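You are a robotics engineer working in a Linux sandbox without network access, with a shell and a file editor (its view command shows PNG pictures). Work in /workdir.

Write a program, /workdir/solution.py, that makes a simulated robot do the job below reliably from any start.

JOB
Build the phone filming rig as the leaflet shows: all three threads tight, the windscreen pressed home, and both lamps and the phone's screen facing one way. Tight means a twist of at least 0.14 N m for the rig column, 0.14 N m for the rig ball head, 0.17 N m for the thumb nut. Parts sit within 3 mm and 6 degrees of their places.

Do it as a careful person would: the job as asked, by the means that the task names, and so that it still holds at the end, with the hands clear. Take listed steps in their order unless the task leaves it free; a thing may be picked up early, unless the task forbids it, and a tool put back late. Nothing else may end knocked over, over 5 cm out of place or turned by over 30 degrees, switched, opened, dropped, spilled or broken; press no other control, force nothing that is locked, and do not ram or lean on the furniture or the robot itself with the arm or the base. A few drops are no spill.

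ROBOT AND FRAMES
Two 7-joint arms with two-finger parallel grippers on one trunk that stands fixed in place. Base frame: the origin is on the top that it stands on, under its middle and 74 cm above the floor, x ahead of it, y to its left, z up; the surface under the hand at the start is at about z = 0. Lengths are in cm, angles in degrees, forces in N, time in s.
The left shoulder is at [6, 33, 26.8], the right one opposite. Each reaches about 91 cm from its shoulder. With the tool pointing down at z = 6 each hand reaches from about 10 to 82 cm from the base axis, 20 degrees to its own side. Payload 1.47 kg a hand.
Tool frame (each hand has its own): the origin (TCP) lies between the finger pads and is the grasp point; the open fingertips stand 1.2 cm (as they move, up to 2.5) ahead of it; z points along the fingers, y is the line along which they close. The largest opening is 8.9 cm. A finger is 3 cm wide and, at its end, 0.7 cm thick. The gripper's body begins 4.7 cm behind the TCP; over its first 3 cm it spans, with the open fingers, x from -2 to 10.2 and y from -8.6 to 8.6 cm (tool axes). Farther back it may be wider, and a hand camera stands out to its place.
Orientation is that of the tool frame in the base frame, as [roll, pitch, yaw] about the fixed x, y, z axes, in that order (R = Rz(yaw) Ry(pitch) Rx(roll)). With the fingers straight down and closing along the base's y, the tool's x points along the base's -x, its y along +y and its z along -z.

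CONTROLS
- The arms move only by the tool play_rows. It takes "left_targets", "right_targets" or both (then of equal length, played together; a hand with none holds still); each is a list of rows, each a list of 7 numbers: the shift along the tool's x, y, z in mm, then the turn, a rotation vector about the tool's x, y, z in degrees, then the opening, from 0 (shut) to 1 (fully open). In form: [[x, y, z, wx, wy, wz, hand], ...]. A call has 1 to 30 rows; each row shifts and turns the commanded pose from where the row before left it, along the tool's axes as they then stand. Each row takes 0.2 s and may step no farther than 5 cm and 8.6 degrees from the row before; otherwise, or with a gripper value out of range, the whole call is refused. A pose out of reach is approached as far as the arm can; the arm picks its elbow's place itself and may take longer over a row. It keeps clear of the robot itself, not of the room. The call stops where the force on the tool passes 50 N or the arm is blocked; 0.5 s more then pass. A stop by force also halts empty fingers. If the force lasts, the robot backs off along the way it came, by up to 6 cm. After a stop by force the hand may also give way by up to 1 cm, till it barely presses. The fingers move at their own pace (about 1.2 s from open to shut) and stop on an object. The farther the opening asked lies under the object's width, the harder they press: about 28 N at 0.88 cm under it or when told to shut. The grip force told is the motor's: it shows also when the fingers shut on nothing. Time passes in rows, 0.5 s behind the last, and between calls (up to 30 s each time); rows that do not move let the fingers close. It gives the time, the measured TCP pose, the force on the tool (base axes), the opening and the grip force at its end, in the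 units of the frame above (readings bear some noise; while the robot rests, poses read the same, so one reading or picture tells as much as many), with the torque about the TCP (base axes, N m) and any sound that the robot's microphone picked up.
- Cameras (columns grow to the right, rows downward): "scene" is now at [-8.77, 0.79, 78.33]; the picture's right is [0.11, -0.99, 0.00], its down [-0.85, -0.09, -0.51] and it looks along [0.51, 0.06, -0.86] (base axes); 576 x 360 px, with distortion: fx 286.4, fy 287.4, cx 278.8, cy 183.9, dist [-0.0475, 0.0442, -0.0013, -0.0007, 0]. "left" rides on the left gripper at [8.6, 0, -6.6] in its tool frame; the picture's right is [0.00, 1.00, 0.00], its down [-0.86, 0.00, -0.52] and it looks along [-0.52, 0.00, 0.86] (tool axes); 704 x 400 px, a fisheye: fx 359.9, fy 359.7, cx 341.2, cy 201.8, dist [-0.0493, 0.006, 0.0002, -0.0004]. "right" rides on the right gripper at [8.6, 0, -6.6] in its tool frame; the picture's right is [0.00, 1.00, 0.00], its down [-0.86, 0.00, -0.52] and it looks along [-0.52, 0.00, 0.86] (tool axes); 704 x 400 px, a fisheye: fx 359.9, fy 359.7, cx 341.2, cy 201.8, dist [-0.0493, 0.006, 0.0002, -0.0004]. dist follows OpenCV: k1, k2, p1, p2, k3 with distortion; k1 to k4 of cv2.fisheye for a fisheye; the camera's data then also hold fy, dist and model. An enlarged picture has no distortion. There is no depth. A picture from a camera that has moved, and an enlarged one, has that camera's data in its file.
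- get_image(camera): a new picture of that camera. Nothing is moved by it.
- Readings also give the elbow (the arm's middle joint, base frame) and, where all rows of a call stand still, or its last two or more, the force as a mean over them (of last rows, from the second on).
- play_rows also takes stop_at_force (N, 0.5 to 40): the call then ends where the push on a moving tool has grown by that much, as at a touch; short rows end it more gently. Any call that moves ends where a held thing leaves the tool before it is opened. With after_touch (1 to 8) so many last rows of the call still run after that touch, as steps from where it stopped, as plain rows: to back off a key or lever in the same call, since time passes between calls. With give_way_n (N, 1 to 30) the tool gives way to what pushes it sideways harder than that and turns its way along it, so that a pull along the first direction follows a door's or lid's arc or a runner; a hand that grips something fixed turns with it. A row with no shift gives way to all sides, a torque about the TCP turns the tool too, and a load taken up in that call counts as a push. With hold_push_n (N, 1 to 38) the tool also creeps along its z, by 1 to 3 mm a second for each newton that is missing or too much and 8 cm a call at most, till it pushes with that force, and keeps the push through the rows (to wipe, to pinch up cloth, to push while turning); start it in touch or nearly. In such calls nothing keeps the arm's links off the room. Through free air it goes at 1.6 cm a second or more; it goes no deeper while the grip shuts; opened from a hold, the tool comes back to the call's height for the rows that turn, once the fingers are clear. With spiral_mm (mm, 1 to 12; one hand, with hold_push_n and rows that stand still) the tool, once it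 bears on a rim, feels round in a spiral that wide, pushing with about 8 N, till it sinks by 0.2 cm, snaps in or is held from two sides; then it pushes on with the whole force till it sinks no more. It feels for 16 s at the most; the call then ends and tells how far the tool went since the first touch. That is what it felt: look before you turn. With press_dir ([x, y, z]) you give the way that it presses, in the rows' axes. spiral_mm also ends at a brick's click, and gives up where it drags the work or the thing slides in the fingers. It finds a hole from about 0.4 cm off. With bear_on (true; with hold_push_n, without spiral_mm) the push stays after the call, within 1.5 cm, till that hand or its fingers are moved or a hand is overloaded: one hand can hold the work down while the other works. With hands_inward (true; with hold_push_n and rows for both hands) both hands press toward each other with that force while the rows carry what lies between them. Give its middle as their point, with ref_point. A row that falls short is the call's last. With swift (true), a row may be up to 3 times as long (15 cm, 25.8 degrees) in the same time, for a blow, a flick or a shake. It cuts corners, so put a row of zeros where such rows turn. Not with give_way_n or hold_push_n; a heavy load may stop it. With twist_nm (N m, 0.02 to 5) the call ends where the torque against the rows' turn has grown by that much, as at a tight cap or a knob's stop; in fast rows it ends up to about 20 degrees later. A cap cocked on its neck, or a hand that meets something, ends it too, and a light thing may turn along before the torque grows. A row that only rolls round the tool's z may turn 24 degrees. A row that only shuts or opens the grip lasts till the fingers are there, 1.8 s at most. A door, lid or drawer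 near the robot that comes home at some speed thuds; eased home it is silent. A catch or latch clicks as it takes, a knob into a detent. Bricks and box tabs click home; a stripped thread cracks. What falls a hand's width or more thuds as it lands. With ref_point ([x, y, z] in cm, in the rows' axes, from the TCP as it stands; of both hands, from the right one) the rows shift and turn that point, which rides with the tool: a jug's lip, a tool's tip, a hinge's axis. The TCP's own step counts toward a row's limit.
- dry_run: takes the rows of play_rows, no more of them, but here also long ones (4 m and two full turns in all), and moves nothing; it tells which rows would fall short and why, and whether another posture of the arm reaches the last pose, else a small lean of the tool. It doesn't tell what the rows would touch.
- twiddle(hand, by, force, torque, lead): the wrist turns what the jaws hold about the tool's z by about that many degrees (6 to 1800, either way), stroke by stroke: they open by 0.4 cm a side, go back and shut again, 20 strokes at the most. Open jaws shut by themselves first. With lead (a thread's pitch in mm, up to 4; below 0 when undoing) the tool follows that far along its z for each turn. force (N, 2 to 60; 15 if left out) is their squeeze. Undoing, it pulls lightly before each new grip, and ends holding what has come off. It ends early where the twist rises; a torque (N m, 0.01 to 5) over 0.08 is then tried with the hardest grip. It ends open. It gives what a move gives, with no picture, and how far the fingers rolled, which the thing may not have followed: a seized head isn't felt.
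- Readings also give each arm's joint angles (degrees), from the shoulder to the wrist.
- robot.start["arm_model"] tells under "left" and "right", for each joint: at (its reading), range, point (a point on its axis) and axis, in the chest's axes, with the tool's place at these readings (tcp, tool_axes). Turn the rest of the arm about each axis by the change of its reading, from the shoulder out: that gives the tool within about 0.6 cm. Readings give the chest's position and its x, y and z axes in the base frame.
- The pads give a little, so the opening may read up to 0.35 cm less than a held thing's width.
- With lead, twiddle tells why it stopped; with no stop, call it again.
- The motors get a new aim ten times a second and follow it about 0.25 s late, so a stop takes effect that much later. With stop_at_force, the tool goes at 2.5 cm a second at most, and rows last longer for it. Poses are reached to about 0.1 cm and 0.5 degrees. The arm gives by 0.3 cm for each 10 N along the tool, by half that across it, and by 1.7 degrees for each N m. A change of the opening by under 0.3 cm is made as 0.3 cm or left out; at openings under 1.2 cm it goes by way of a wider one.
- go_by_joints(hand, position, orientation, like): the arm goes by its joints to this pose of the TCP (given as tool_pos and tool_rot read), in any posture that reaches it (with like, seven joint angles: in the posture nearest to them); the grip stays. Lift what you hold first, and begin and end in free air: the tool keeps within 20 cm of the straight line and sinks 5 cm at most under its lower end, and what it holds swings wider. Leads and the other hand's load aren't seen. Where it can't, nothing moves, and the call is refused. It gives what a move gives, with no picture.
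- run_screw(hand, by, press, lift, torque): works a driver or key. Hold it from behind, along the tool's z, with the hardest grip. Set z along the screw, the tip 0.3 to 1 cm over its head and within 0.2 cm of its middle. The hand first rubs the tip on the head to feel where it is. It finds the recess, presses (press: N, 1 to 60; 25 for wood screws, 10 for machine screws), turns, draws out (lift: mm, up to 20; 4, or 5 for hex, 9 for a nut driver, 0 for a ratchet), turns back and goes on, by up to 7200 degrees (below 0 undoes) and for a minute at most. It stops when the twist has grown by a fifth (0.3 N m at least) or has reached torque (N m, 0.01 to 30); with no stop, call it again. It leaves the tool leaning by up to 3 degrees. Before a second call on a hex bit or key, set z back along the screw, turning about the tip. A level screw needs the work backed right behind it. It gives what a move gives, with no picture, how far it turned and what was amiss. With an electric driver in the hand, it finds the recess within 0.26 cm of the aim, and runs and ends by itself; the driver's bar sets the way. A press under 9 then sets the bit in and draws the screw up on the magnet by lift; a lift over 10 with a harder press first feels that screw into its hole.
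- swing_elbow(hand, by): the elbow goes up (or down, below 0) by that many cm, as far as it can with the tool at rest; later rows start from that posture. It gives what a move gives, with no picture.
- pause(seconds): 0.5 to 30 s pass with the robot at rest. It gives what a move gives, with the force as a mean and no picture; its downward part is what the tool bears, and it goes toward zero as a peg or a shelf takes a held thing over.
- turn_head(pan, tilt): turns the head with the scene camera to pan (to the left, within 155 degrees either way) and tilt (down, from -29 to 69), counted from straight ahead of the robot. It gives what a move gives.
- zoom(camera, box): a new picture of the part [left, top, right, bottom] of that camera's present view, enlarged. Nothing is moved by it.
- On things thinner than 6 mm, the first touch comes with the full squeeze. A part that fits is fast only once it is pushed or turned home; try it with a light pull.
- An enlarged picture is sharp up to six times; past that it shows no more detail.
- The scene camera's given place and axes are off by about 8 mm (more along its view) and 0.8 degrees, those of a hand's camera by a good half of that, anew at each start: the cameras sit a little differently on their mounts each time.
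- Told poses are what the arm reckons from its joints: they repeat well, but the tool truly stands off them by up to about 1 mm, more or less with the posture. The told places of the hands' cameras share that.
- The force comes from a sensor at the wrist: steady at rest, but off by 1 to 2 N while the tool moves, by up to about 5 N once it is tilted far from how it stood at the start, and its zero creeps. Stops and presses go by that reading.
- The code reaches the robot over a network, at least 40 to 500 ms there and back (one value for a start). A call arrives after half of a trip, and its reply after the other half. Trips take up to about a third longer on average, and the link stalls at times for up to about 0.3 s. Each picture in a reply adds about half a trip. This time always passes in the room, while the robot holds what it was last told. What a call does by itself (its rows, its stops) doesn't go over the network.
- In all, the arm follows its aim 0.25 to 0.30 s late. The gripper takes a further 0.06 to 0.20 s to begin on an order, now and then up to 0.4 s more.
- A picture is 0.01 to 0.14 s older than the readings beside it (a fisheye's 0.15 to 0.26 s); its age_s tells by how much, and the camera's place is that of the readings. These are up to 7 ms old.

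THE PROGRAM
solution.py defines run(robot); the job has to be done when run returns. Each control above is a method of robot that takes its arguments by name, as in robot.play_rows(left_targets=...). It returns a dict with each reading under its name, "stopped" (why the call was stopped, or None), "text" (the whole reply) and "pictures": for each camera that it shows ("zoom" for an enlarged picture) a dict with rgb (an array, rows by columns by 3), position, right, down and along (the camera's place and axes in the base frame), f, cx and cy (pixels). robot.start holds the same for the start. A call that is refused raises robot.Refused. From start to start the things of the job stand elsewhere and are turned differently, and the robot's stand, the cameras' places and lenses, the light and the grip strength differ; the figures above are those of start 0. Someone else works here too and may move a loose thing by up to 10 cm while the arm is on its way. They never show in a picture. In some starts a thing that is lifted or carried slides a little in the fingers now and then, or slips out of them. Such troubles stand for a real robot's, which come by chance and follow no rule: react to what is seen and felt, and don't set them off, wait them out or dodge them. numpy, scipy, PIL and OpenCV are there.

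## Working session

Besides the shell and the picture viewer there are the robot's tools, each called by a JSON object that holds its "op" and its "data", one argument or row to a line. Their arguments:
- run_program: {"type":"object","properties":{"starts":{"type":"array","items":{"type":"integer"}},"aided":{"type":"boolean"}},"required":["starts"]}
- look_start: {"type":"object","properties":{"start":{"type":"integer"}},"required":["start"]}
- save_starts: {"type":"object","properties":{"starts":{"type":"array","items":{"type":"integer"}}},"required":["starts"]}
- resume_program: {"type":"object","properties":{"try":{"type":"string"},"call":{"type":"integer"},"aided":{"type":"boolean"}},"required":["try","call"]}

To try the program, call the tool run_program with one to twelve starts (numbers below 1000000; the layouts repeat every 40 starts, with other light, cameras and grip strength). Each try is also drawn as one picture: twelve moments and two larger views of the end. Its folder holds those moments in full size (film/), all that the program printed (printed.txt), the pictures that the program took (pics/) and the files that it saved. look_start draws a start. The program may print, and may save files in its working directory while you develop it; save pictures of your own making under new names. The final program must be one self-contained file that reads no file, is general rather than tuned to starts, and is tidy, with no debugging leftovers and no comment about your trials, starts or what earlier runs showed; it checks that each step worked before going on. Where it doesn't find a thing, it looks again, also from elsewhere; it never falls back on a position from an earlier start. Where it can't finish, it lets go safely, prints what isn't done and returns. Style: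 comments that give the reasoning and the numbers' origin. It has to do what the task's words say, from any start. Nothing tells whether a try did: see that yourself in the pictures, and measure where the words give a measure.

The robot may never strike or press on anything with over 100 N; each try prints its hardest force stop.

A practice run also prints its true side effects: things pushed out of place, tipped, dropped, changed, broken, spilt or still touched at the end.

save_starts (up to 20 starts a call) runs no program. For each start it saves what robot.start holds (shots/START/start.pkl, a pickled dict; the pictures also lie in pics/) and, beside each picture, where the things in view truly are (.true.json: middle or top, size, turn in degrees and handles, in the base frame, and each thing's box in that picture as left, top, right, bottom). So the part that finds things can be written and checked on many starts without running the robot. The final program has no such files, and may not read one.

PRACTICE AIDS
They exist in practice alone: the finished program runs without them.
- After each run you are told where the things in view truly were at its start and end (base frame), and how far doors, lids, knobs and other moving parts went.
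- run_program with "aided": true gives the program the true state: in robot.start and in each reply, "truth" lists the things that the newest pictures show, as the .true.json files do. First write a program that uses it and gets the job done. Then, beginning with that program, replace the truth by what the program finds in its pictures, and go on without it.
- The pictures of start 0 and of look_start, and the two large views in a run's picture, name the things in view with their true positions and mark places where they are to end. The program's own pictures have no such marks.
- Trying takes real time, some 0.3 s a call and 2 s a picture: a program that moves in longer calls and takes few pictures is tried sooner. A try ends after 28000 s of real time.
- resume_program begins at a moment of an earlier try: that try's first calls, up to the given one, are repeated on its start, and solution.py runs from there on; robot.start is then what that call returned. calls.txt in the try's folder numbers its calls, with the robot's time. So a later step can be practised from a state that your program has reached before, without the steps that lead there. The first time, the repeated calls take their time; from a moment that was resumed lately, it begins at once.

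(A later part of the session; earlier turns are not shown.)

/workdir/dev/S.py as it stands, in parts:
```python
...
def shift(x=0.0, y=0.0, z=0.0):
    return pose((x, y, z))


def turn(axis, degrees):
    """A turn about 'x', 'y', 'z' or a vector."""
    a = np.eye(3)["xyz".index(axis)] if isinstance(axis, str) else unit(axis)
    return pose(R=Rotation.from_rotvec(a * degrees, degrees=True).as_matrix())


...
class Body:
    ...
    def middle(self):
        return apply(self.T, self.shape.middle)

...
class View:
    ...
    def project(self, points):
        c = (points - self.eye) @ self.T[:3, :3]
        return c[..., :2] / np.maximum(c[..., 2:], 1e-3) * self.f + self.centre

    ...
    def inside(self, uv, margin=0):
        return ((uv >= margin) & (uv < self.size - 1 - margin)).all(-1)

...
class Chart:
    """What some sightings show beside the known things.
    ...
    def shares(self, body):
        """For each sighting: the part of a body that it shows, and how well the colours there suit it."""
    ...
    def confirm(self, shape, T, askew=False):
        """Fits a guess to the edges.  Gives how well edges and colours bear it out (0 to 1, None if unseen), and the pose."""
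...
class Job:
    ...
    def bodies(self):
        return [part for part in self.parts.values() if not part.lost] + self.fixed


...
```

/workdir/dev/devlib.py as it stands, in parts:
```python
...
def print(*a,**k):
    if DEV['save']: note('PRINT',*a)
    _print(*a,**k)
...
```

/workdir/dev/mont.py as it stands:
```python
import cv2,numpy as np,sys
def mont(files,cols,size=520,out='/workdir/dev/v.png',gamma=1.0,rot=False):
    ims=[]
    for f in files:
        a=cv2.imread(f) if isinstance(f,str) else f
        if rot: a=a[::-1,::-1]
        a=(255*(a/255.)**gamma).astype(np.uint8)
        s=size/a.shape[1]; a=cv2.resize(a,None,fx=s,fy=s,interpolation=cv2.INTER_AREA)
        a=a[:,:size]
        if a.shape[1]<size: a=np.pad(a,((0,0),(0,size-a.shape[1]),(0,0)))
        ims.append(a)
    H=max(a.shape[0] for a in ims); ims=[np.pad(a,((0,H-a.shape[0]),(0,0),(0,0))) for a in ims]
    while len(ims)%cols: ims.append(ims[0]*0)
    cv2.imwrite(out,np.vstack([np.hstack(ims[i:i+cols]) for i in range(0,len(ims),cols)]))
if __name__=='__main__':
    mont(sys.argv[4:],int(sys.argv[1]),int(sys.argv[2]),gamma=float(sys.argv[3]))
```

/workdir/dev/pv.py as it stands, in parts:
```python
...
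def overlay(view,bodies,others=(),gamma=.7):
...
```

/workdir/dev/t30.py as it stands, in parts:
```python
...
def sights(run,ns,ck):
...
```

```bash
cd /workdir && sed -n 450,506p runs/028_start271/calls.txt | cut -c1-220; tail -20 runs/028_start271/legs.txt | cut -c1-250; cat dev/devlib.py
```

```text
450 936.8 s zoom
451 955.1 s play_rows
452 958.1 s go_by_joints
453 961.0 s go_by_joints
454 963.9 s go_by_joints
455 965.1 s pause
456 965.3 s zoom
457 966.3 s play_rows
458 966.5 s dry_run
459 968.7 s play_rows
460 970.2 s play_rows
461 971.4 s pause
462 971.6 s zoom
463 974.0 s play_rows
464 976.0 s play_rows
465 977.7 s pause
466 979.0 s play_rows
467 982.6 s play_rows
468 983.9 s play_rows
469 987.4 s play_rows
470 989.0 s play_rows
471 989.9 s play_rows
472 993.4 s play_rows
473 994.6 s play_rows
474 998.3 s play_rows
475 999.2 s play_rows
476 1000.1 s play_rows
477 1001.6 s play_rows
478 1003.0 s play_rows
479 1006.5 s play_rows
480 1007.4 s play_rows
481 1010.6 s play_rows
482 1011.6 s play_rows
483 1012.9 s play_rows
484 1015.8 s play_rows
485 1018.9 s play_rows
486 1019.8 s play_rows
487 1021.1 s play_rows
488 1022.0 s play_rows
489 1025.3 s play_rows
490 1026.3 s play_rows
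491 1027.2 s play_rows
492 1028.1 s play_rows
493 1031.3 s play_rows
494 1032.2 s play_rows
495 1033.2 s play_rows
496 1034.1 s play_rows
497 1036.1 s go_by_joints
498 1038.4 s go_by_joints
499 1040.8 s go_by_joints
500 1042.5 s go_by_joints
501 1044.4 s go_by_joints
502 1046.1 s go_by_joints
(1, 'right', [[-48.6, -40.2, -0.6, 110.3, -1.1, 69.7, -85.2], [-49.6, -39.9, -0.2, 109.9, -0.1, 70.3, -79.5]], [2.4700905710914536, 1.8644333532631705, -0.10003853675757694, 88.25295826603512, -0.04660193087002056, 70.03562449635534, 9.43187302943144
(1, 'right', [[-48.6, -40.2, -0.6, 110.3, -1.1, 69.7, -85.2], [-3.6, 1.9, 6.3, 88.3, -0.6, 70.0, 9.9]], [54.54018114218291, 43.62886670652634, -7.707351515387106e-05, 66.60591653207024, 0.0067961382599588905, 69.77124899271067, 98.36374605886289], [5
(1, 'right', [[-48.6, -40.2, -0.7, 110.3, -1.1, 69.7, -85.2], [54.5, 44.0, 0.1, 66.0, 0.1, 70.1, 98.3]], [54.67341313098532, 45.31135522265016, -0.03190146330351355, 70.46084045122929, -0.10302268370511396, 64.32372156943447, -11.462120060188129], [5
(1, 'right', [[-48.6, -40.2, -0.6, 110.3, -1.1, 69.7, -85.2], [53.3, 46.0, 2.0, 70.5, -1.7, 63.7, -11.0]], [50.93126264401256, 49.11802100116915, -0.11805925193168831, 61.84095557485301, -0.45867661555876343, 69.24779381012127, -9.209106738288785], [
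(1, 'right', [[-48.6, -40.2, -0.6, 110.3, -1.1, 69.7, -85.2], [50.5, 49.3, 0.9, 61.8, -1.4, 69.0, -8.7]], [0.25000000000000355, 4.650000000000007, 0.45000000000000717, 85.89999999999998, -0.6999999999999995, 69.50000000000001, -8.699999999999996], [0
(1, 'right', [[-48.6, -40.2, -0.6, 110.3, -1.1, 69.7, -85.2], [0.2, 4.4, 0.4, 86.3, -0.4, 69.0, -8.9]], [-49.99999999999999, -39.999999999999986, 1.424361323223646e-14, 109.99999999999994, 9.85271942455211e-16, 70.00000000000003, -8.699999999999994],
(1, 'left', [[-48.6, -40.2, -0.8, 110.2, -1.1, 69.9, -85.3], [-48.3, -40.1, -0.7, 110.1, -1.1, 70.1, -7.9]], [0.7470522770805649, -10.720384243579478, -0.38409119136093584, 109.58524126046558, -0.5690717425246927, 61.04111847588795, -26.3634249862344
(1, 'left', [[0.7, -10.9, -0.4, 109.6, -0.6, 61.2, -26.4], [-48.3, -40.1, -0.7, 110.1, -1.1, 70.1, -7.8]], [50.094104554161135, 18.75923151284105, 0.03181761727812832, 108.97048252093118, -0.038143485049385216, 52.1822369517759, 32.57315002753102], [
(1, 'left', [[49.1, 18.7, 1.0, 109.0, -0.2, 52.4, 32.8], [-48.3, -40.1, -0.7, 110.1, -1.1, 70.2, -7.8]], [50.271235231581784, 15.611127004760542, -0.0009538338731580635, 106.2670216031896, -0.07814728763515923, 57.95790808289004, -76.91041709202517],
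(1, 'left', [[47.1, 15.4, 3.4, 106.6, -0.9, 57.7, -76.1], [-48.3, -40.1, -0.7, 110.1, -1.2, 70.2, -7.8]], [50.19834280269126, 22.144157841101038, 0.06351396946126024, 111.17857311641042, -0.12513435675995, 46.5133674934778, -76.8784332071082], [46.7,
(1, 'left', [[48.6, 22.3, 1.7, 111.0, -1.0, 46.7, -76.1], [-48.3, -40.1, -0.7, 110.1, -1.2, 70.1, -7.8]], [67.2025621554475, 5.185267995951636, -0.08056919034411684, 131.34408877266205, -0.2643164545747363, 43.462465112877844, -52.430975036223565], [
(1, 'left', [[65.5, 5.8, 1.5, 132.2, 0.2, 41.7, -53.0], [-48.3, -40.1, -0.7, 110.1, -1.2, 70.2, -7.8]], [66.89031195616877, -1.967088917724363, 0.03061042790581111, 126.63604362311625, 0.3498062878098666, 55.0297416097266, -53.12214646924985], [64.6,
(1, 'left', [[64.6, -2.2, 2.3, 126.8, 0.5, 55.0, -53.2], [-48.3, -40.1, -0.7, 110.1, -1.2, 70.2, -7.8]], [75.68874384359006, 12.929141953494124, -0.43931421524384057, 125.00787588345517, -49.13547046082402, 49.57954279809338, 45.71198356842476], [73.
(1, 'left', [[73.3, 13.0, 2.1, 124.9, -49.5, 50.1, 46.1], [-48.3, -40.1, -0.7, 110.1, -1.2, 70.1, -7.8]], [84.48717573101136, 27.82537282471261, -0.9092388583934923, 123.37970814379408, -98.6207472094579, 44.12934398646016, 144.54611360609937], [85.4
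(1, 'left', [[88.8, -1.9, 8.5, 135.2, -73.2, 53.5, 122.1], [-47.3, -13.6, 0.2, 25.3, -2.3, 128.4, -7.9]], [54.099999999999994, -11.424999999999997, 6.374999999999998, 128.89999999999998, -54.900000000000006, 57.625, 113.06091731740587], [52.7, -11.7,
(1, 'left', [[52.7, -11.7, 7.6, 129.0, -54.6, 57.4, 112.6], [-47.3, -13.8, 0.3, 25.6, -2.3, 128.2, -7.9]], [19.399999999999988, -20.949999999999996, 4.249999999999995, 122.59999999999998, -36.60000000000001, 61.75, 104.02183463481174], [19.8, -21.0, 
(1, 'left', [[19.8, -21.0, 4.2, 122.6, -36.8, 62.0, 104.4], [-47.3, -13.8, 0.2, 25.7, -2.3, 128.2, -7.9]], [-15.300000000000015, -30.474999999999987, 2.1249999999999916, 116.3, -18.300000000000008, 65.875, 94.9827519522176], [-15.9, -30.4, 2.5, 116.1
(1, 'left', [[-15.9, -30.4, 2.5, 116.1, -17.7, 65.9, 94.5], [-47.3, -13.8, 0.2, 25.7, -2.3, 128.2, -7.9]], [-50.00000000000002, -39.999999999999986, -1.1573481157305276e-14, 109.99999999999997, -7.457973237149441e-15, 70.00000000000001, 85.9436692696
(1, 'right', [[-49.6, -40.2, -0.4, 110.2, -0.1, 69.8, 86.0], [-47.3, -13.8, 0.2, 25.7, -2.3, 128.2, -7.9]], [-48.65, -26.89999999999999, 0.09999999999999168, 67.84999999999998, -1.1499999999999961, 99.10000000000001, -7.899999999999995], [-48.8, -27.
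(1, 'right', [[-49.5, -40.2, -0.3, 110.2, -0.1, 69.8, 86.1], [-48.8, -27.0, 0.2, 67.9, -1.1, 99.2, -8.0]], [-50.00000000000001, -39.99999999999998, -1.6656298353563437e-14, 109.99999999999996, 8.059905925590104e-15, 70.00000000000003, -7.899999999999

import pickle,base64,zlib,time
np.set_printoptions(suppress=True,linewidth=250)
DEV=dict(n=0,t=0,limit=3000,save=True,quiet=False)
LOG=[]
def note(*a):
    o=[]
    for x in a:
        if isinstance(x,Fit): o.append('q%.2f n%d '%(x.quality,x.count)+(str(np.concatenate([x.moved[:3],np.degrees(x.moved[3:])]).round(2)) if hasattr(x,'moved') else ''))
        elif isinstance(x,np.ndarray): o.append(str(x.round(2)))
        elif isinstance(x,float): o.append('%.2f'%x)
        else: o.append(str(x))
    line='[%d %.0f] '%(DEV['n'],DEV['t'])+' '.join(' '.join(o).split())
    if DEV['save']: open('log.txt','a').write(line+'\n')
    elif not DEV['quiet']: print(line)
    LOG.append(line)
_print=print
def print(*a,**k):
    if DEV['save']: note('PRINT',*a)
    _print(*a,**k)
_call=Job.call
def dev_call(s,name,**kw):
    Q0=[np.degrees(h.q).round(1).tolist() for h in s.hands]
    try: r=_call(s,name,**kw)
    except s.robot.Refused as e:
        note('REFUSED',name,e,*([kw['hand'],np.degrees(s.hands[kw['hand']=='right'].q),np.array(kw['like']),np.array(kw['position'])] if name=='go_by_joints' else []))
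        if name=='go_by_joints' and DEV['save']: open('legs.txt','a').write(repr((0,kw['hand'],[np.degrees(h.q).round(1).tolist() for h in s.hands],kw['like']))+'\n')
        raise
    if name=='go_by_joints' and DEV['save']: open('legs.txt','a').write(repr((1,kw['hand'],Q0,kw['like'],r[kw['hand']+'_joint angles']))+'\n')
    DEV['n']+=1
    if DEV['n']>DEV['limit']: raise SystemExit('dev call limit')
    DEV['t']=r.get('t',DEV['t'])
    if r.get('stopped') and 'changed by as much' not in r['stopped']: note('stopped:',r['stopped'])
    for l in r['text'].splitlines():
        if l.startswith('heard'): note(l)
    if DEV['save'] and 'zoom' in r.get('pictures',{}):
        pic=r['pictures']['zoom']; h=s.hands[kw['camera']=='right']
        pickle.dump(dict(pic={k:v for k,v in pic.items() if k!='rgb'},jpg=cv2.imencode('.jpg',pic['rgb'][...,::-1],[1,96])[1],T=h.T,width=h.width,side=h.side,mount=h.mount,q=[g.q for g in s.hands],
            parts={n:p.T for n,p in s.parts.items() if not p.lost},held=h.held and h.held.name),open('p%04d.pkl'%DEV['n'],'wb'))
    return r
Job.call=dev_call
def checkpoint(job,name):
    if not DEV['save']: return
    d=dict(n=DEV['n'],start={k:v for k,v in job.robot.start.items() if k in('arm_model','chest position','chest axes')},lens={h.side:{k:(v if k!='rgb' else v.shape) for k,v in h.lens.items()} for h in job.hands},
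        readings={k:v for k,v in job.readings.items() if k not in('pictures','truth','text','arm_model')},
        parts={n:(p.T,p.on and p.on.name,p.lost) for n,p in job.parts.items()},fixed=[b.T for b in job.fixed],job={k:getattr(job,k) for k in('table','floor','calibrated','bar_yaw','done')},
        hands=[{k:getattr(h,k) for k in('T','bias','mount','opening','table_colour')} for h in job.hands])
    pickle.dump(d,open('ck_%s.pkl'%name.replace(' ',''),'wb')); note('checkpoint',name)
def restore(robot,blob):
    d=pickle.loads(zlib.decompress(base64.b64decode(blob)))
    class Rb:
        def __getattr__(s,k): return getattr(robot,k)
    rb=Rb(); rb.start={**d['readings'],**d['start'],'pictures':{s:{**l,'rgb':np.zeros(l['rgb'],np.uint8)} for s,l in d['lens'].items()}}
    job=Job(rb); DEV['n']=d['n']; job.__dict__.update(d['job'])
    for n,(T,on,lost) in d['parts'].items(): p=job.parts[n]; p.T,p.on,p.lost=T,on and job.parts[on],lost
    job.fixed=[Body(s,T) for s,T in zip((LEAFLET,EMPTY_RACK,PARTITION),d['fixed'])]
    for h,s in zip(job.hands,d['hands']): h.__dict__.update(s)
    return job
```

View /workdir/runs/028_start271/film.png

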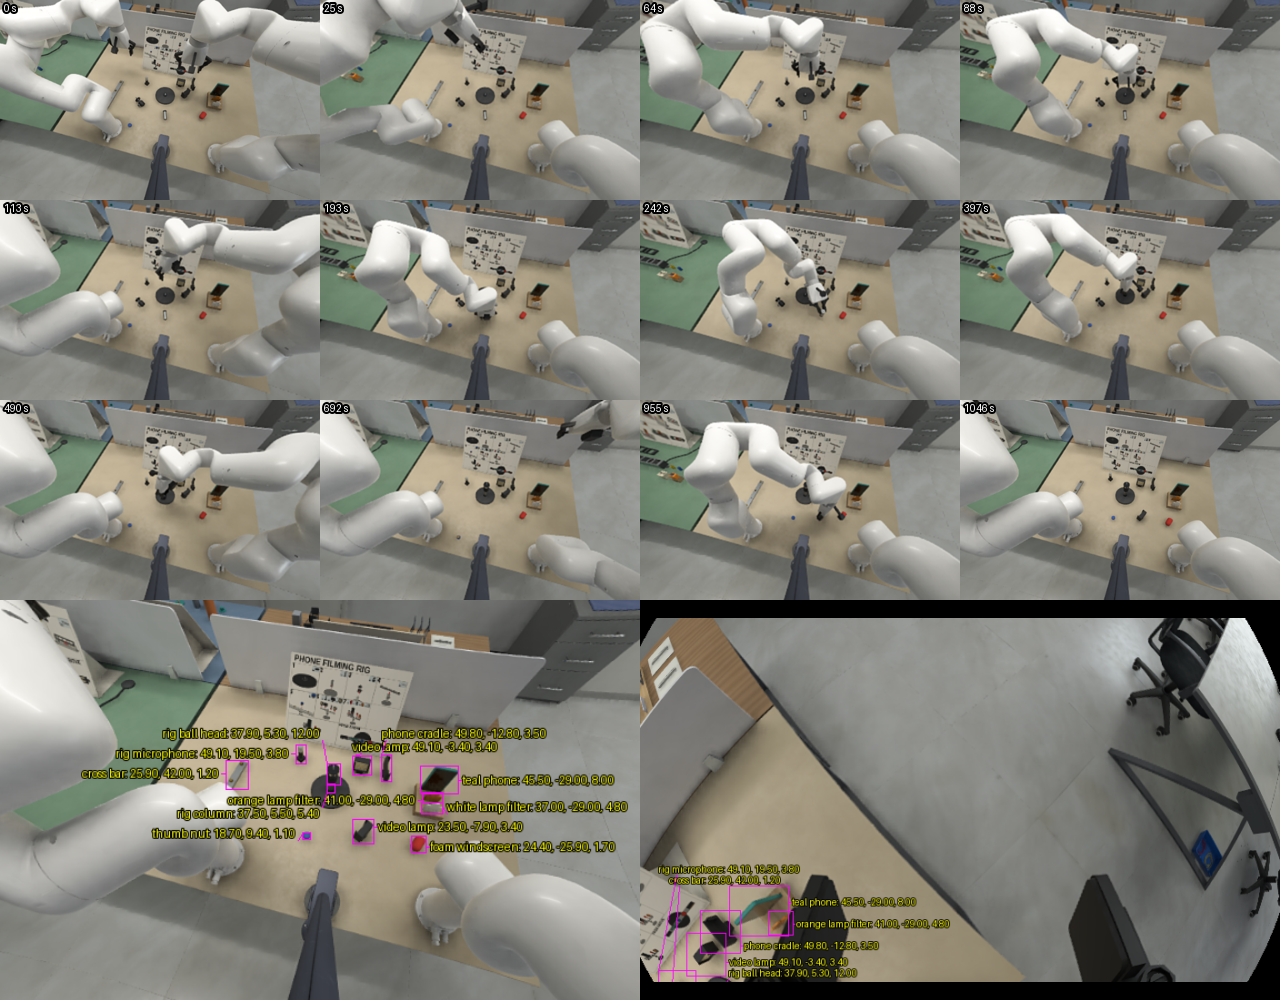

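```bash
cd /workdir && cat src/35_find.py; cat dev/t30.py dev/t33.py dev/pv.py
```

```text
# ---------------------------------------------------------------- finding things on the table

# Colours against the table's, so that they hold in any light: the ranges of log brightness,
# log red over green and log blue over green, as read off the parts in pictures.
COLOURS = {
    "table": ((-0.7, 0.7), (-0.04, 0.04), (-0.045, 0.045)),
    "black": ((-9, -0.65), (-0.2, 0.1), (-0.15, 0.3)),
    "screen": ((-9, -0.5), (-0.2, 0.7), (-1.0, 0.3)),
    "steel": ((-0.9, 9), (-0.2, 0.02), (0.04, 0.3)),
    "white": ((-0.7, 9), (-0.15, 0.02), (0.025, 0.25)),
    "paper": ((-0.7, 9), (-0.07, 0.0), (0.04, 0.12)),
    "panel": ((-0.8, 0.3), (-0.03, 0.07), (-0.25, 0.02)),
    "wood": ((-1.1, 0.3), (0.04, 0.2), (-0.3, -0.04)),
    "brass": ((-1.5, 9), (-0.05, 0.22), (-1.2, -0.18)),
    "orange": ((-2, 9), (0.22, 0.7), (-1.5, -0.25)),
    "red": ((-9, 9), (0.6, 9), (-0.3, 0.3)),
    "blue": ((-9, 9), (-9, -0.2), (0.4, 9)),
    "teal": ((-9, 9), (-9, -0.3), (-0.2, 0.3)),
}
COLOUR_INDEX = {name: i for i, name in enumerate(COLOURS)}
CELL = 0.5
# All of the table that the arms reach, as a grid of points.
GRID = np.stack(np.meshgrid(np.arange(-15, 90, CELL), np.arange(-80, 80, CELL), indexing="ij"), -1)


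def table_colour(views):
    """The middle colour right in front of the robot, where the table fills most of any picture."""
    points = np.array([[x, y, 0] for x in range(14, 46) for y in range(-25, 26)], float)
    pixels = [(v, v.project(points)) for v in views]
    return np.median(np.concatenate([v.smooth[tuple(uv[v.inside(uv)].astype(int).T[::-1])] for v, uv in pixels]), 0)


def rests(shape, spins):
    """The poses in which a shape can lie on the table, but for its yaw.  The upright one is first."""
    planes, found = ConvexHull(shape.all_corners).equations, []
    for down in (-UP, [0, 1, 0], [0, -1, 0], [1, 0, 0], [-1, 0, 0], UP):
        for _ in range(3):  # it settles on the face of its hull that lies under its centroid
            slope = np.maximum(planes[:, :3] @ down, 1e-9)
            down = planes[(-(planes[:, :3] @ shape.centroid + planes[:, 3]) / slope).argmin(), :3]
        if all((spin[:3, :3] @ down) @ -T[2, :3] < 0.95 for T in found for spin in spins):
            T = pose(R=Rotation.align_vectors([-UP], [down])[0].as_matrix())
            found.append(shift(*-apply(T, shape.middle)[:2], -apply(T, shape.all_corners)[:, 2].min()) @ T)
    return found


class Sighting:
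    """A wide view, with how well each pixel suits each colour, and which pixels show the robot."""

    STRIDE = 6  # masks are made on every sixth pixel

    def __init__(self, view, table, balls):
        self.view = view
        c = np.log((view.smooth + 4) / (table + 4), dtype=np.float32)
        measures = (c[..., 1], c[..., 0] - c[..., 1], c[..., 2] - c[..., 1])
        self.suits = np.empty(c.shape[:2] + (len(COLOURS),), np.uint8)
        for i, ranges in enumerate(COLOURS.values()):
            inside = [np.minimum(m - low, high - m) / soft for m, (low, high), soft in zip(measures, ranges, (0.2, 0.025, 0.03))]
            self.suits[..., i] = 255 * np.clip(0.5 + np.minimum.reduce(inside), 0, 1)
        self.uv = np.stack(np.meshgrid(*[np.arange(0.0, n, self.STRIDE) for n in view.size]), -1)
        self.casts = {}
        to = balls[:, :3] - view.eye
        along = view.rays(self.uv) @ to.T
        self.robot = (((to ** 2).sum(1) - np.maximum(along, 0) ** 2 < balls[:, 3] ** 2).any(-1)
                      | np.isfinite(self.cast(view.gripper)[0]))

    def cast(self, body):
        """A body's depth and colour at each pixel."""
        key = id(body.shape), body.T.tobytes()
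        if key not in self.casts:
            depth, _, piece = (a.reshape(self.uv.shape[:2]) for a in self.view.cast(self.uv.reshape(-1, 2), [body]))
            self.casts[key] = depth, np.array([COLOUR_INDEX.get(c, 0) for c in body.shape.colours], np.uint8)[piece]
        return self.casts[key]

    def backdrop(self, known):
        """For each pixel: how far off a new thing would show in it, and the colour that it has if there is none.

        Only the table, wood and black plastic are plain enough for that, and not at their outlines.
        """
        depth, colour = np.where(self.robot, 0, np.inf), np.zeros(self.robot.shape, np.uint8)
        for d, c in map(self.cast, known):
            depth, colour = np.minimum(d, depth), np.where(d < depth, c, colour)
        around = np.ones((3, 3), np.uint8)
        plain = (np.isin(colour, [COLOUR_INDEX[c] for c in ("table", "wood", "black")])
                 & (cv2.erode(colour, around) == cv2.dilate(colour, around)))
        return np.where(plain, cv2.erode(depth, around), 0), colour

    def read(self, points, backdrop):
        """The colours' shares at these points, the backdrop's in the table's stead; and which points are in sight."""
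        uv = self.view.project(points)
        u, v = np.moveaxis(uv.clip(0, self.view.size - 1).round().astype(int), -1, 0)
        depth, colour = (a[v // self.STRIDE, u // self.STRIDE] for a in backdrop)
        valid = self.view.inside(uv) & (np.linalg.norm(points - self.view.eye, axis=-1) < depth + 0.5)
        suits = self.suits[v, u]
        suits[..., 0] = self.suits[v, u, colour]
        return suits * (valid[..., None] / np.float32(255)), valid


class Chart:
    """What some sightings show beside the known things.

    `table` marks the grid points on the table.  `mistaken` are poses that a closer look has not borne out.
    """

    HEIGHT = 17  # up to the bar on the rig; what is higher adds nothing

    def __init__(self, sightings, known, table=True, mistaken=()):
        self.sightings, self.known, self.table, self.mistaken = sightings, known, table, mistaken
        self.backdrops = [s.backdrop(known) for s in sightings]
        self.layer = functools.cache(self._layer)

    def _layer(self, z):
        """At a height: each colour's mean share, and how free a point is.  It is free if any view sees table through it."""
        points = np.dstack([GRID, np.full(GRID.shape[:2], z)])
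        total, free, count = 0, 0, 0
        for sighting, backdrop in zip(self.sightings, self.backdrops):
            suits, valid = sighting.read(points, backdrop)
            total, free, count = total + suits, np.maximum(free, suits[..., 0]), count + valid
        mean = total / np.maximum(count, 1).astype(np.float32)[..., None]
        mean[count == 0, 0] = 0.4  # what no view shows is more likely table than not
        return np.moveaxis(mean - mean[..., :1], -1, 0).copy(), np.where(count, free, 0.5).astype(np.float32)

    def probes(self, body):
        """Points of a body as seen from above, with their colours and weights, and points all round it."""
        rng = np.random.default_rng(0)
        cloud, found = body.cloud(), []
        for x, y in ((0, 0), (25, 0), (-25, 0), (0, 25), (0, -25)):
            eye = np.array([x, y, 50.0])
            rays = unit(cloud[rng.integers(len(cloud), size=200)] + rng.normal(0, 0.3, (200, 3)) - eye)
            depth, piece = body.shape.cast(apply(inv(body.T), eye), rays @ body.T[:3, :3])
            found += [(eye + r * (d + 0.15), body.shape.colours[k]) for r, d, k in zip(rays, depth, piece) if k >= 0]
        inner = []
        for colour in sorted({c for _, c in found}):  # a big patch of colour tells little more than a small one
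            points = np.array([p for p, c in found if c == colour and p[2] < self.HEIGHT]).reshape(-1, 3)
            inner += [(p, COLOUR_INDEX[colour]) for p in rng.permutation(points)[:int(1.2 * len(points) ** 0.5)]]
        outline = apply(body.T, body.shape.all_corners)[:, :2]
        outline = outline[ConvexHull(outline).vertices]
        sides = np.roll(outline, -1, 0) - outline
        lengths = np.linalg.norm(sides, axis=1)
        at = np.linspace(0, lengths.sum(), 24, endpoint=False)
        k = np.searchsorted(lengths.cumsum(), at, "right")
        ring = outline[k] + unit(sides[k]) * (at - lengths.cumsum()[k] + lengths[k])[:, None] + unit(sides[k])[:, ::-1] * [0.8, -0.8]
        return inner, np.c_[ring, np.full(len(ring), cloud[:, 2].min() + min(np.ptp(cloud[:, 2]) / 2, 2))]

    def guesses(self, shape, rest, period, count):
        """The likeliest poses: the shape's colours inside it and bare table round it."""
        inner, ring = self.probes(Body(shape, rest))
        terms = ([(p, self.layer(round(p[2]))[0][c], 1 / len(inner)) for p, c in inner]
                 + [(p, self.layer(round(p[2]))[1], 0.7 / len(ring)) for p in ring])
        step = min(15, math.degrees(1.2 / np.linalg.norm(ring[:, :2], axis=1).max()))  # the rim moves 1.2 cm
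        (nx, ny), found = GRID.shape[:2], []
        for yaw in np.arange(0, period, step):
            score, R = np.zeros((nx, ny), np.float32) - np.logical_not(self.table), turn("z", yaw)
            for p, layer, weight in terms:
                i, j = (apply(R, p)[:2] / CELL).round().astype(int)
                score[max(-i, 0):nx - max(i, 0), max(-j, 0):ny - max(j, 0)] += \
                    np.float32(weight) * layer[max(i, 0):nx + min(i, 0), max(j, 0):ny + min(j, 0)]
            for _ in range(3):
                i, j = np.unravel_index(score.argmax(), score.shape)
                found.append((float(score[i, j]), shift(*GRID[i, j]) @ R @ rest))
                score[max(i - 6, 0):i + 7, max(j - 6, 0):j + 7] = -1
        best = []
        for score, T in sorted(found, key=lambda f: -f[0]):
            middle = apply(T, shape.middle)
            if len(best) < count and all(np.linalg.norm(apply(B, shape.middle) - middle) > 2
                                         or abs(wrap(apart(B, T)[1], period)) > 35 for _, B in best):
                best.append((score, T))
        return best

    def shares(self, body):
        """For each sighting: the part of a body that it shows, and how well the colours there suit it."""
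        cloud = body.cloud()[::max(len(body.shape.cloud()) // 300, 1)]
        colours = np.array([COLOUR_INDEX[c] for c in body.shape.colours])
        inner = cloud + 0.12 * (body.middle() - cloud)
        for sighting, backdrop in zip(self.sightings, self.backdrops):
            suits, valid = sighting.read(inner, backdrop)
            _, which, piece = sighting.view.cast(sighting.view.project(inner), [body])
            hit = np.nonzero(valid & (which == 0))[0]
            suits[:, COLOUR_INDEX["steel"]] += 0.7 * suits[:, 0]  # steel mirrors the table
            suits[:, COLOUR_INDEX["black"]] *= 1 - 0.6 * suits[:, 0]  # black in front of black proves little
            colour = colours[piece[hit]]
            weights = np.bincount(colour)[colour] ** -0.5  # the small patches of colour tell the most
            yield valid.mean(), np.average(suits[hit, colour], weights=weights) if len(hit) else 0.0

    def confirm(self, shape, T, askew=False):
        """Fits a guess to the edges.  Gives how well edges and colours bear it out (0 to 1, None if unseen), and the pose."""
        body = Body(shape, T)
        shown = np.array([share for share, _ in self.shares(body)])
        distance = np.array([np.linalg.norm(s.view.eye - body.middle()) for s in self.sightings])
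        use = [i for i in np.argsort(-shown / distance)[:4] if shown[i] > 0.5]
        if not use:
            return None, T
        sigma = [0.3, 0.3, 0.5, 7, 7, 7] if askew else [0.45, 0.45, 0.1, 0.5, 0.5, body.yaw_for(0.6)]
        fit = Fit([self.sightings[i].view for i in use], body, self.known, pose(body.middle()), sigma)
        colour = np.array([suits for _, suits in self.shares(Body(shape, fit.T))])[use].mean()
        if apply(fit.T, shape.all_corners)[:, 2].min() < -0.6:  # sunk into the table
            return 0.0, fit.T
        doubts = sum(np.linalg.norm(apply(fit.T - T, shape.middle)) < 1 and fit.T[:, 2] @ T[:, 2] > 0.95 for T in self.mistaken)
        return fit.quality * min(colour, 1) * 0.8 ** doubts, fit.T

    def find(self, shape, poses, spins=1):
        """The best score and pose for a shape that lies in one of these ways, and is alike in `spins` yaws if upright."""
        def better(best, T):
            score, T = self.confirm(shape, T)
            return (score, T) if score and score > best[0] else best

        best = 0.0, None
        for rest in poses:
            for _, T in self.guesses(shape, rest, 360 / spins if lean(rest) < 5 else 360, 5):
                if best[0] < 0.85:
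                    best = better(best, T)
            if best[0] > 0.75:  # another thing does not get so far, but the same one end for end may
                break
        return better(best, Body(shape, best[1]).reversed()) if best[0] else best

    def tumble(self, shape, point):
        """The pose near a point in which the shape's silhouettes cover the most of its colours; by a random search."""
        rng, hull = np.random.default_rng(0), ConvexHull(shape.all_corners)
        faces = shape.all_corners[hull.simplices] - shape.middle
        areas = np.linalg.norm(np.cross(faces[:, 1] - faces[:, 0], faces[:, 2] - faces[:, 0]), axis=1)
        k = np.searchsorted(areas.cumsum() / areas.sum(), (np.arange(200) + 0.5) / 200)
        points, normals = (rng.dirichlet([1, 1, 1], len(k))[..., None] * faces[k]).sum(1), hull.equations[k, :3]
        colours = [COLOUR_INDEX[c] for c in set(shape.colours)]
        middles, turns = point + rng.normal(0, 1.5, (600, 3)), Rotation.random(600, random_state=0)
        for step in np.geomspace(0.3 * shape.radius, 0.08, 22):
            R, cover = turns.as_matrix().transpose(0, 2, 1), 0
            world = middles[:, None] + points @ R
            for sighting, backdrop in zip(self.sightings, self.backdrops):
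                suits = sighting.read(world, backdrop)[0]
                facing = abs((normals @ R * unit(middles - sighting.view.eye)[:, None]).sum(-1))
                gain = 2 * suits[..., colours].max(-1) * (1 - 0.6 * suits[..., 0]) - 1 + (suits.max(-1) == 0)
                cover += (gain * facing * (world[..., 2] > -0.3)).sum(1)
            best = np.argsort(-cover)[np.arange(600) % 100]
            spread = step * (np.arange(600) >= 100)[:, None]  # the best hundred stay as they are
            middles = middles[best] + spread * rng.normal(0, 0.6, (600, 3))
            turns = Rotation.from_rotvec(spread * rng.normal(0, 1.5 / shape.radius, (600, 3))) * turns[best]
        return pose(middles[0], turns[0].as_matrix()) @ shift(*-shape.middle)

    def find_askew(self, shape, poses):
        """The best score and pose for a shape that may lean on other things: the best fits are shaken and fitted anew."""
        guesses = sorted((g for rest in poses for g in self.guesses(shape, rest, 360, 3)), key=lambda g: -g[0])
        body = Body(shape, self.tumble(shape, apply(guesses[0][1], shape.middle)))
        tries = [T for _, T in guesses[:20]] + [body.T, *map(body.flipped, "xyz")]  # silhouettes hardly tell these apart
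        rng, found, middle = np.random.default_rng(0), [], pose(shape.middle)
        for shake in (1, 0.6, 0.3, 0):
            found = sorted(found + [self.confirm(shape, T, askew=True) for T in tries], key=lambda f: -(f[0] or 0))
            tries = [T @ middle @ twist_pose(rng.normal(0, shake * np.repeat([0.5, 0.2], 3))) @ inv(middle)
                     for _, T in found[:4] for _ in range(6)]
        return found[0][0] or 0.0, found[0][1]
from pv import *
def sights(run,ns,ck):
    job=load_ck(ck); S=[]
    for n in ns:
        v=loadp(run,n); h=job.hands[v.side=='right']
        S.append(Sighting(v,h.table_colour,np.concatenate([POST]+[b for g,q in zip(job.hands,v.q) for b in (g.arm.foot,g.arm.balls(q)[:10])])))
    for k,p in job.parts.items():
        p.lost=k not in v.parts
        if not p.lost: p.T=v.parts[k].T
    return job,S
if __name__=='__main__':
    job,S=sights('024_start62',(894,897,900),'/workdir/runs/024_start62/ck_orangefilter.pkl')
    p=job.parts['orange filter']; ch=Chart(S,job.bodies(),job.table)
    t=time.time(); sc,T=ch.find(p.shape,p.rests,2); print(sc,apply(T,p.shape.middle),lean(T),time.time()-t)
    t=time.time(); sc,T=ch.find_askew(p.shape,p.rests); print(sc,apply(T,p.shape.middle),T[2,:3],time.time()-t)
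    p.T=T; mont([overlay(s.view,[p],job.bodies()) for s in S],3,700)
from t30 import *
for run,ns,ck,name in (('027_start205',(317,320,323),'bar','lamp 1'),('027_start212',(601,604,607),'bar','bar'),('026_start44',(829,832,835),'phone','phone'),('024_start62',(894,897,900),'orangefilter','orange filter')):
    ns=[int(f[-8:-4]) for f in sorted(glob.glob(f'/workdir/runs/{run}/p*.pkl')) if int(f[-8:-4])<=ns[-1]][-3:]
    job,S=sights(run,ns,f'/workdir/runs/{run}/ck_{ck}.pkl'); p=job.parts[name]; t=time.time()
    print(search(job,S,.6,True),p.middle().round(1),p.T[2,:3].round(2),round(time.time()-t))
    p.lost=True; ch=Chart(S,job.bodies(),job.table); t=time.time(); s,T=ch.find_askew(p.shape,[shift(z=z)@T for z in LEVELS for T in p.rests]); print('   ',s,apply(T,p.shape.middle).round(1),T[2,:3].round(2),round(time.time()-t))
"""pv.py run cols size n n n ... : saved pictures with the parts as believed just before"""
from offl import *
from mont import mont
def mkpart(n,T):
    p=Part(n); p.T=T; p.lost=False; return p
def loadp(run,n):
    d=glob.glob(f'/workdir/runs/*{run}*')[0] if '/' not in run else run
    r=pickle.load(open(f'{d}/p{int(n):04d}.pkl','rb')); pic={**r['pic'],'rgb':cv2.imdecode(r['jpg'],1)[...,::-1]}
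    v=View(pic,r['mount']); v.tool=v.told@inv(CAMERA); v.gripper=gripper_body(v.tool,r['width']); v.parts={n:mkpart(n,T) for n,T in r['parts'].items()}; v.side=r['side']; v.q=r['q']; v.held=r['held']; v.width=r['width']; return v
def overlay(view,bodies,others=(),gamma=.7):
    im=(255*(view.rgb[...,::-1]/255)**gamma).astype(np.uint8).copy()
    for b in bodies:
        if not view.inside(view.project(b.middle()),-300): continue
        e=Edges(view,b,[o for o in list(bodies)+list(others) if o is not b],0.15)
        pl,st=e.nearest(np.zeros(len(e.uv)),2*e.tolerance)
        for u,p,s,su in zip(e.uv,pl,st,e.sure):
            ok=abs(p)<1.5*e.tolerance and s>.2
            cv2.circle(im,tuple((u*16).astype(int)),22,((0,255,0) if su else (255,255,0)) if ok else (0,0,255),-1,cv2.LINE_AA,4)
    return im
if __name__=='__main__':
    ims=[]
    for n in sys.argv[4:]:
        v=loadp(sys.argv[1],n); im=overlay(v,list(v.parts.values())); cv2.putText(im,n,(10,40),0,1.3,(255,0,0),3); ims.append(im)
    mont(ims,int(sys.argv[2]),int(sys.argv[3]))
```

```bash
cd /workdir && ls runs/028_start257/p099* runs/028_start257/p100* runs/028_start255/p10[01]*; python3 dev/pv.py 028_start257 3 600 994 997 1000 2>&1 | tail -3
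```

```text
runs/028_start255/p1005.pkl
runs/028_start255/p1008.pkl
runs/028_start255/p1011.pkl
runs/028_start255/p1015.pkl
runs/028_start255/p1018.pkl
runs/028_start257/p0994.pkl
runs/028_start257/p0997.pkl
runs/028_start257/p1000.pkl
runs/028_start257/p1005.pkl
runs/028_start257/p1008.pkl
```

```bash
cd /workdir && cat dev/mont.py; cat > dev/t35.py <<'EOF'
from t30 import *
job,S=sights('028_start257',(994,997,1000),'/workdir/runs/028_start257/ck_whitefilter.pkl')
p=job.parts['white filter']; p.T=shift(36.2,-46.5,2.6)@turn('z',-86)
ims=[]
for s in S:
    uv=s.view.project(p.middle()).astype(int); im=overlay(s.view,[p],job.bodies()); raw=(255*(s.view.rgb[...,::-1]/255)**.7).astype(np.uint8)
    for i in (raw,im): ims.append(i[max(uv[1]-130,0):uv[1]+130,max(uv[0]-130,0):uv[0]+130])
mont(ims[::2]+ims[1::2],3,450)
ch=Chart(S,job.bodies(),job.table); print(ch.confirm(p.shape,p.T)[0],list(ch.shares(p)))
EOF
cd dev && python3 t35.py
```

```text
import cv2,numpy as np,sys
def mont(files,cols,size=520,out='/workdir/dev/v.png',gamma=1.0,rot=False):
    ims=[]
    for f in files:
        a=cv2.imread(f) if isinstance(f,str) else f
        if rot: a=a[::-1,::-1]
        a=(255*(a/255.)**gamma).astype(np.uint8)
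        s=size/a.shape[1]; a=cv2.resize(a,None,fx=s,fy=s,interpolation=cv2.INTER_AREA)
        a=a[:,:size]
        if a.shape[1]<size: a=np.pad(a,((0,0),(0,size-a.shape[1]),(0,0)))
        ims.append(a)
    H=max(a.shape[0] for a in ims); ims=[np.pad(a,((0,H-a.shape[0]),(0,0),(0,0))) for a in ims]
    while len(ims)%cols: ims.append(ims[0]*0)
    cv2.imwrite(out,np.vstack([np.hstack(ims[i:i+cols]) for i in range(0,len(ims),cols)]))
if __name__=='__main__':
    mont(sys.argv[4:],int(sys.argv[1]),int(sys.argv[2]),gamma=float(sys.argv[3]))
0.3859202185454921 [(np.float64(0.8538461538461538), np.float64(0.818053355759328)), (np.float64(0.6615384615384615), np.float64(0.4010487941288669)), (np.float64(0.06923076923076923), np.float64(0.8152505457401275))]
```

View /workdir/dev/v.png

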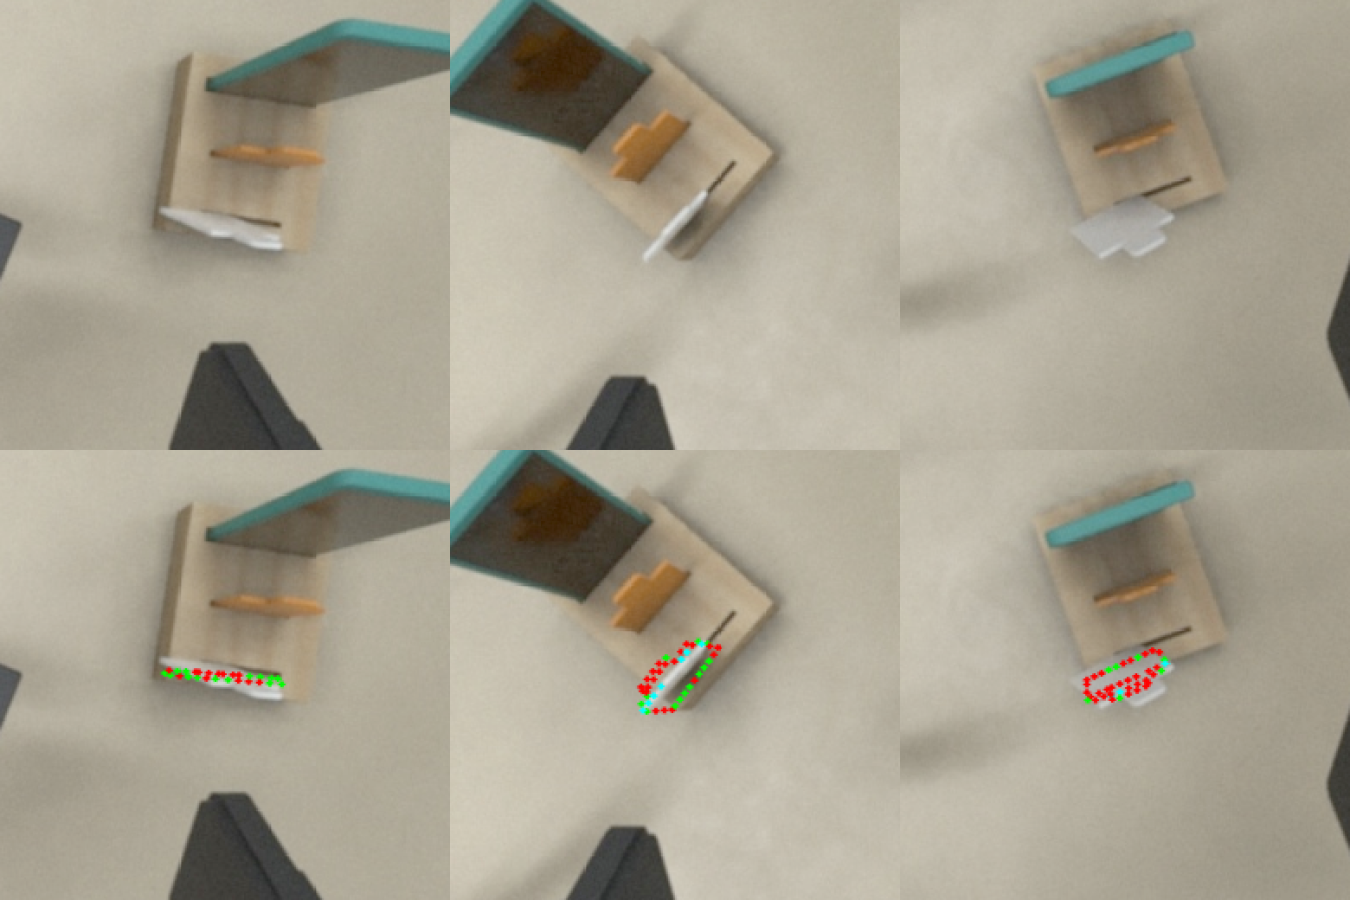

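```bash
cd /workdir && cat > dev/t35.py <<'EOF'
from t30 import *
ns=[int(f[-8:-4]) for f in sorted(glob.glob(f'/workdir/runs/028_start257/p*.pkl')) if 1000<int(f[-8:-4])<=1038]; print(ns)
job,S=sights('028_start257',ns,'/workdir/runs/028_start257/ck_whitefilter.pkl')
ims=[]
for s in S:
  for P in ([2,32,4],[2,-32,4]):
    uv=s.view.project(np.array(P,float))
    if not s.view.inside(uv): continue
    uv=uv.astype(int); raw=(255*(s.view.rgb[...,::-1]/255)**.7).astype(np.uint8)
    m=cv2.resize(s.robot.astype(np.uint8),None,fx=6,fy=6,interpolation=0)[:raw.shape[0],:raw.shape[1]]
    cv2.drawContours(raw,cv2.findContours(m,cv2.RETR_LIST,1)[0],-1,(0,0,255),2)
    cv2.circle(raw,tuple(s.view.project(np.array([-2.7,np.sign(P[1])*31,5.5])).astype(int)),5,(255,0,0),-1)
    ims.append(raw[max(uv[1]-200,0):uv[1]+200,max(uv[0]-200,0):uv[0]+200])
mont(ims,3,400)
EOF
cd dev && python3 t35.py
```

```text
[1005, 1008, 1011, 1014, 1020, 1023, 1026, 1029, 1038]
```

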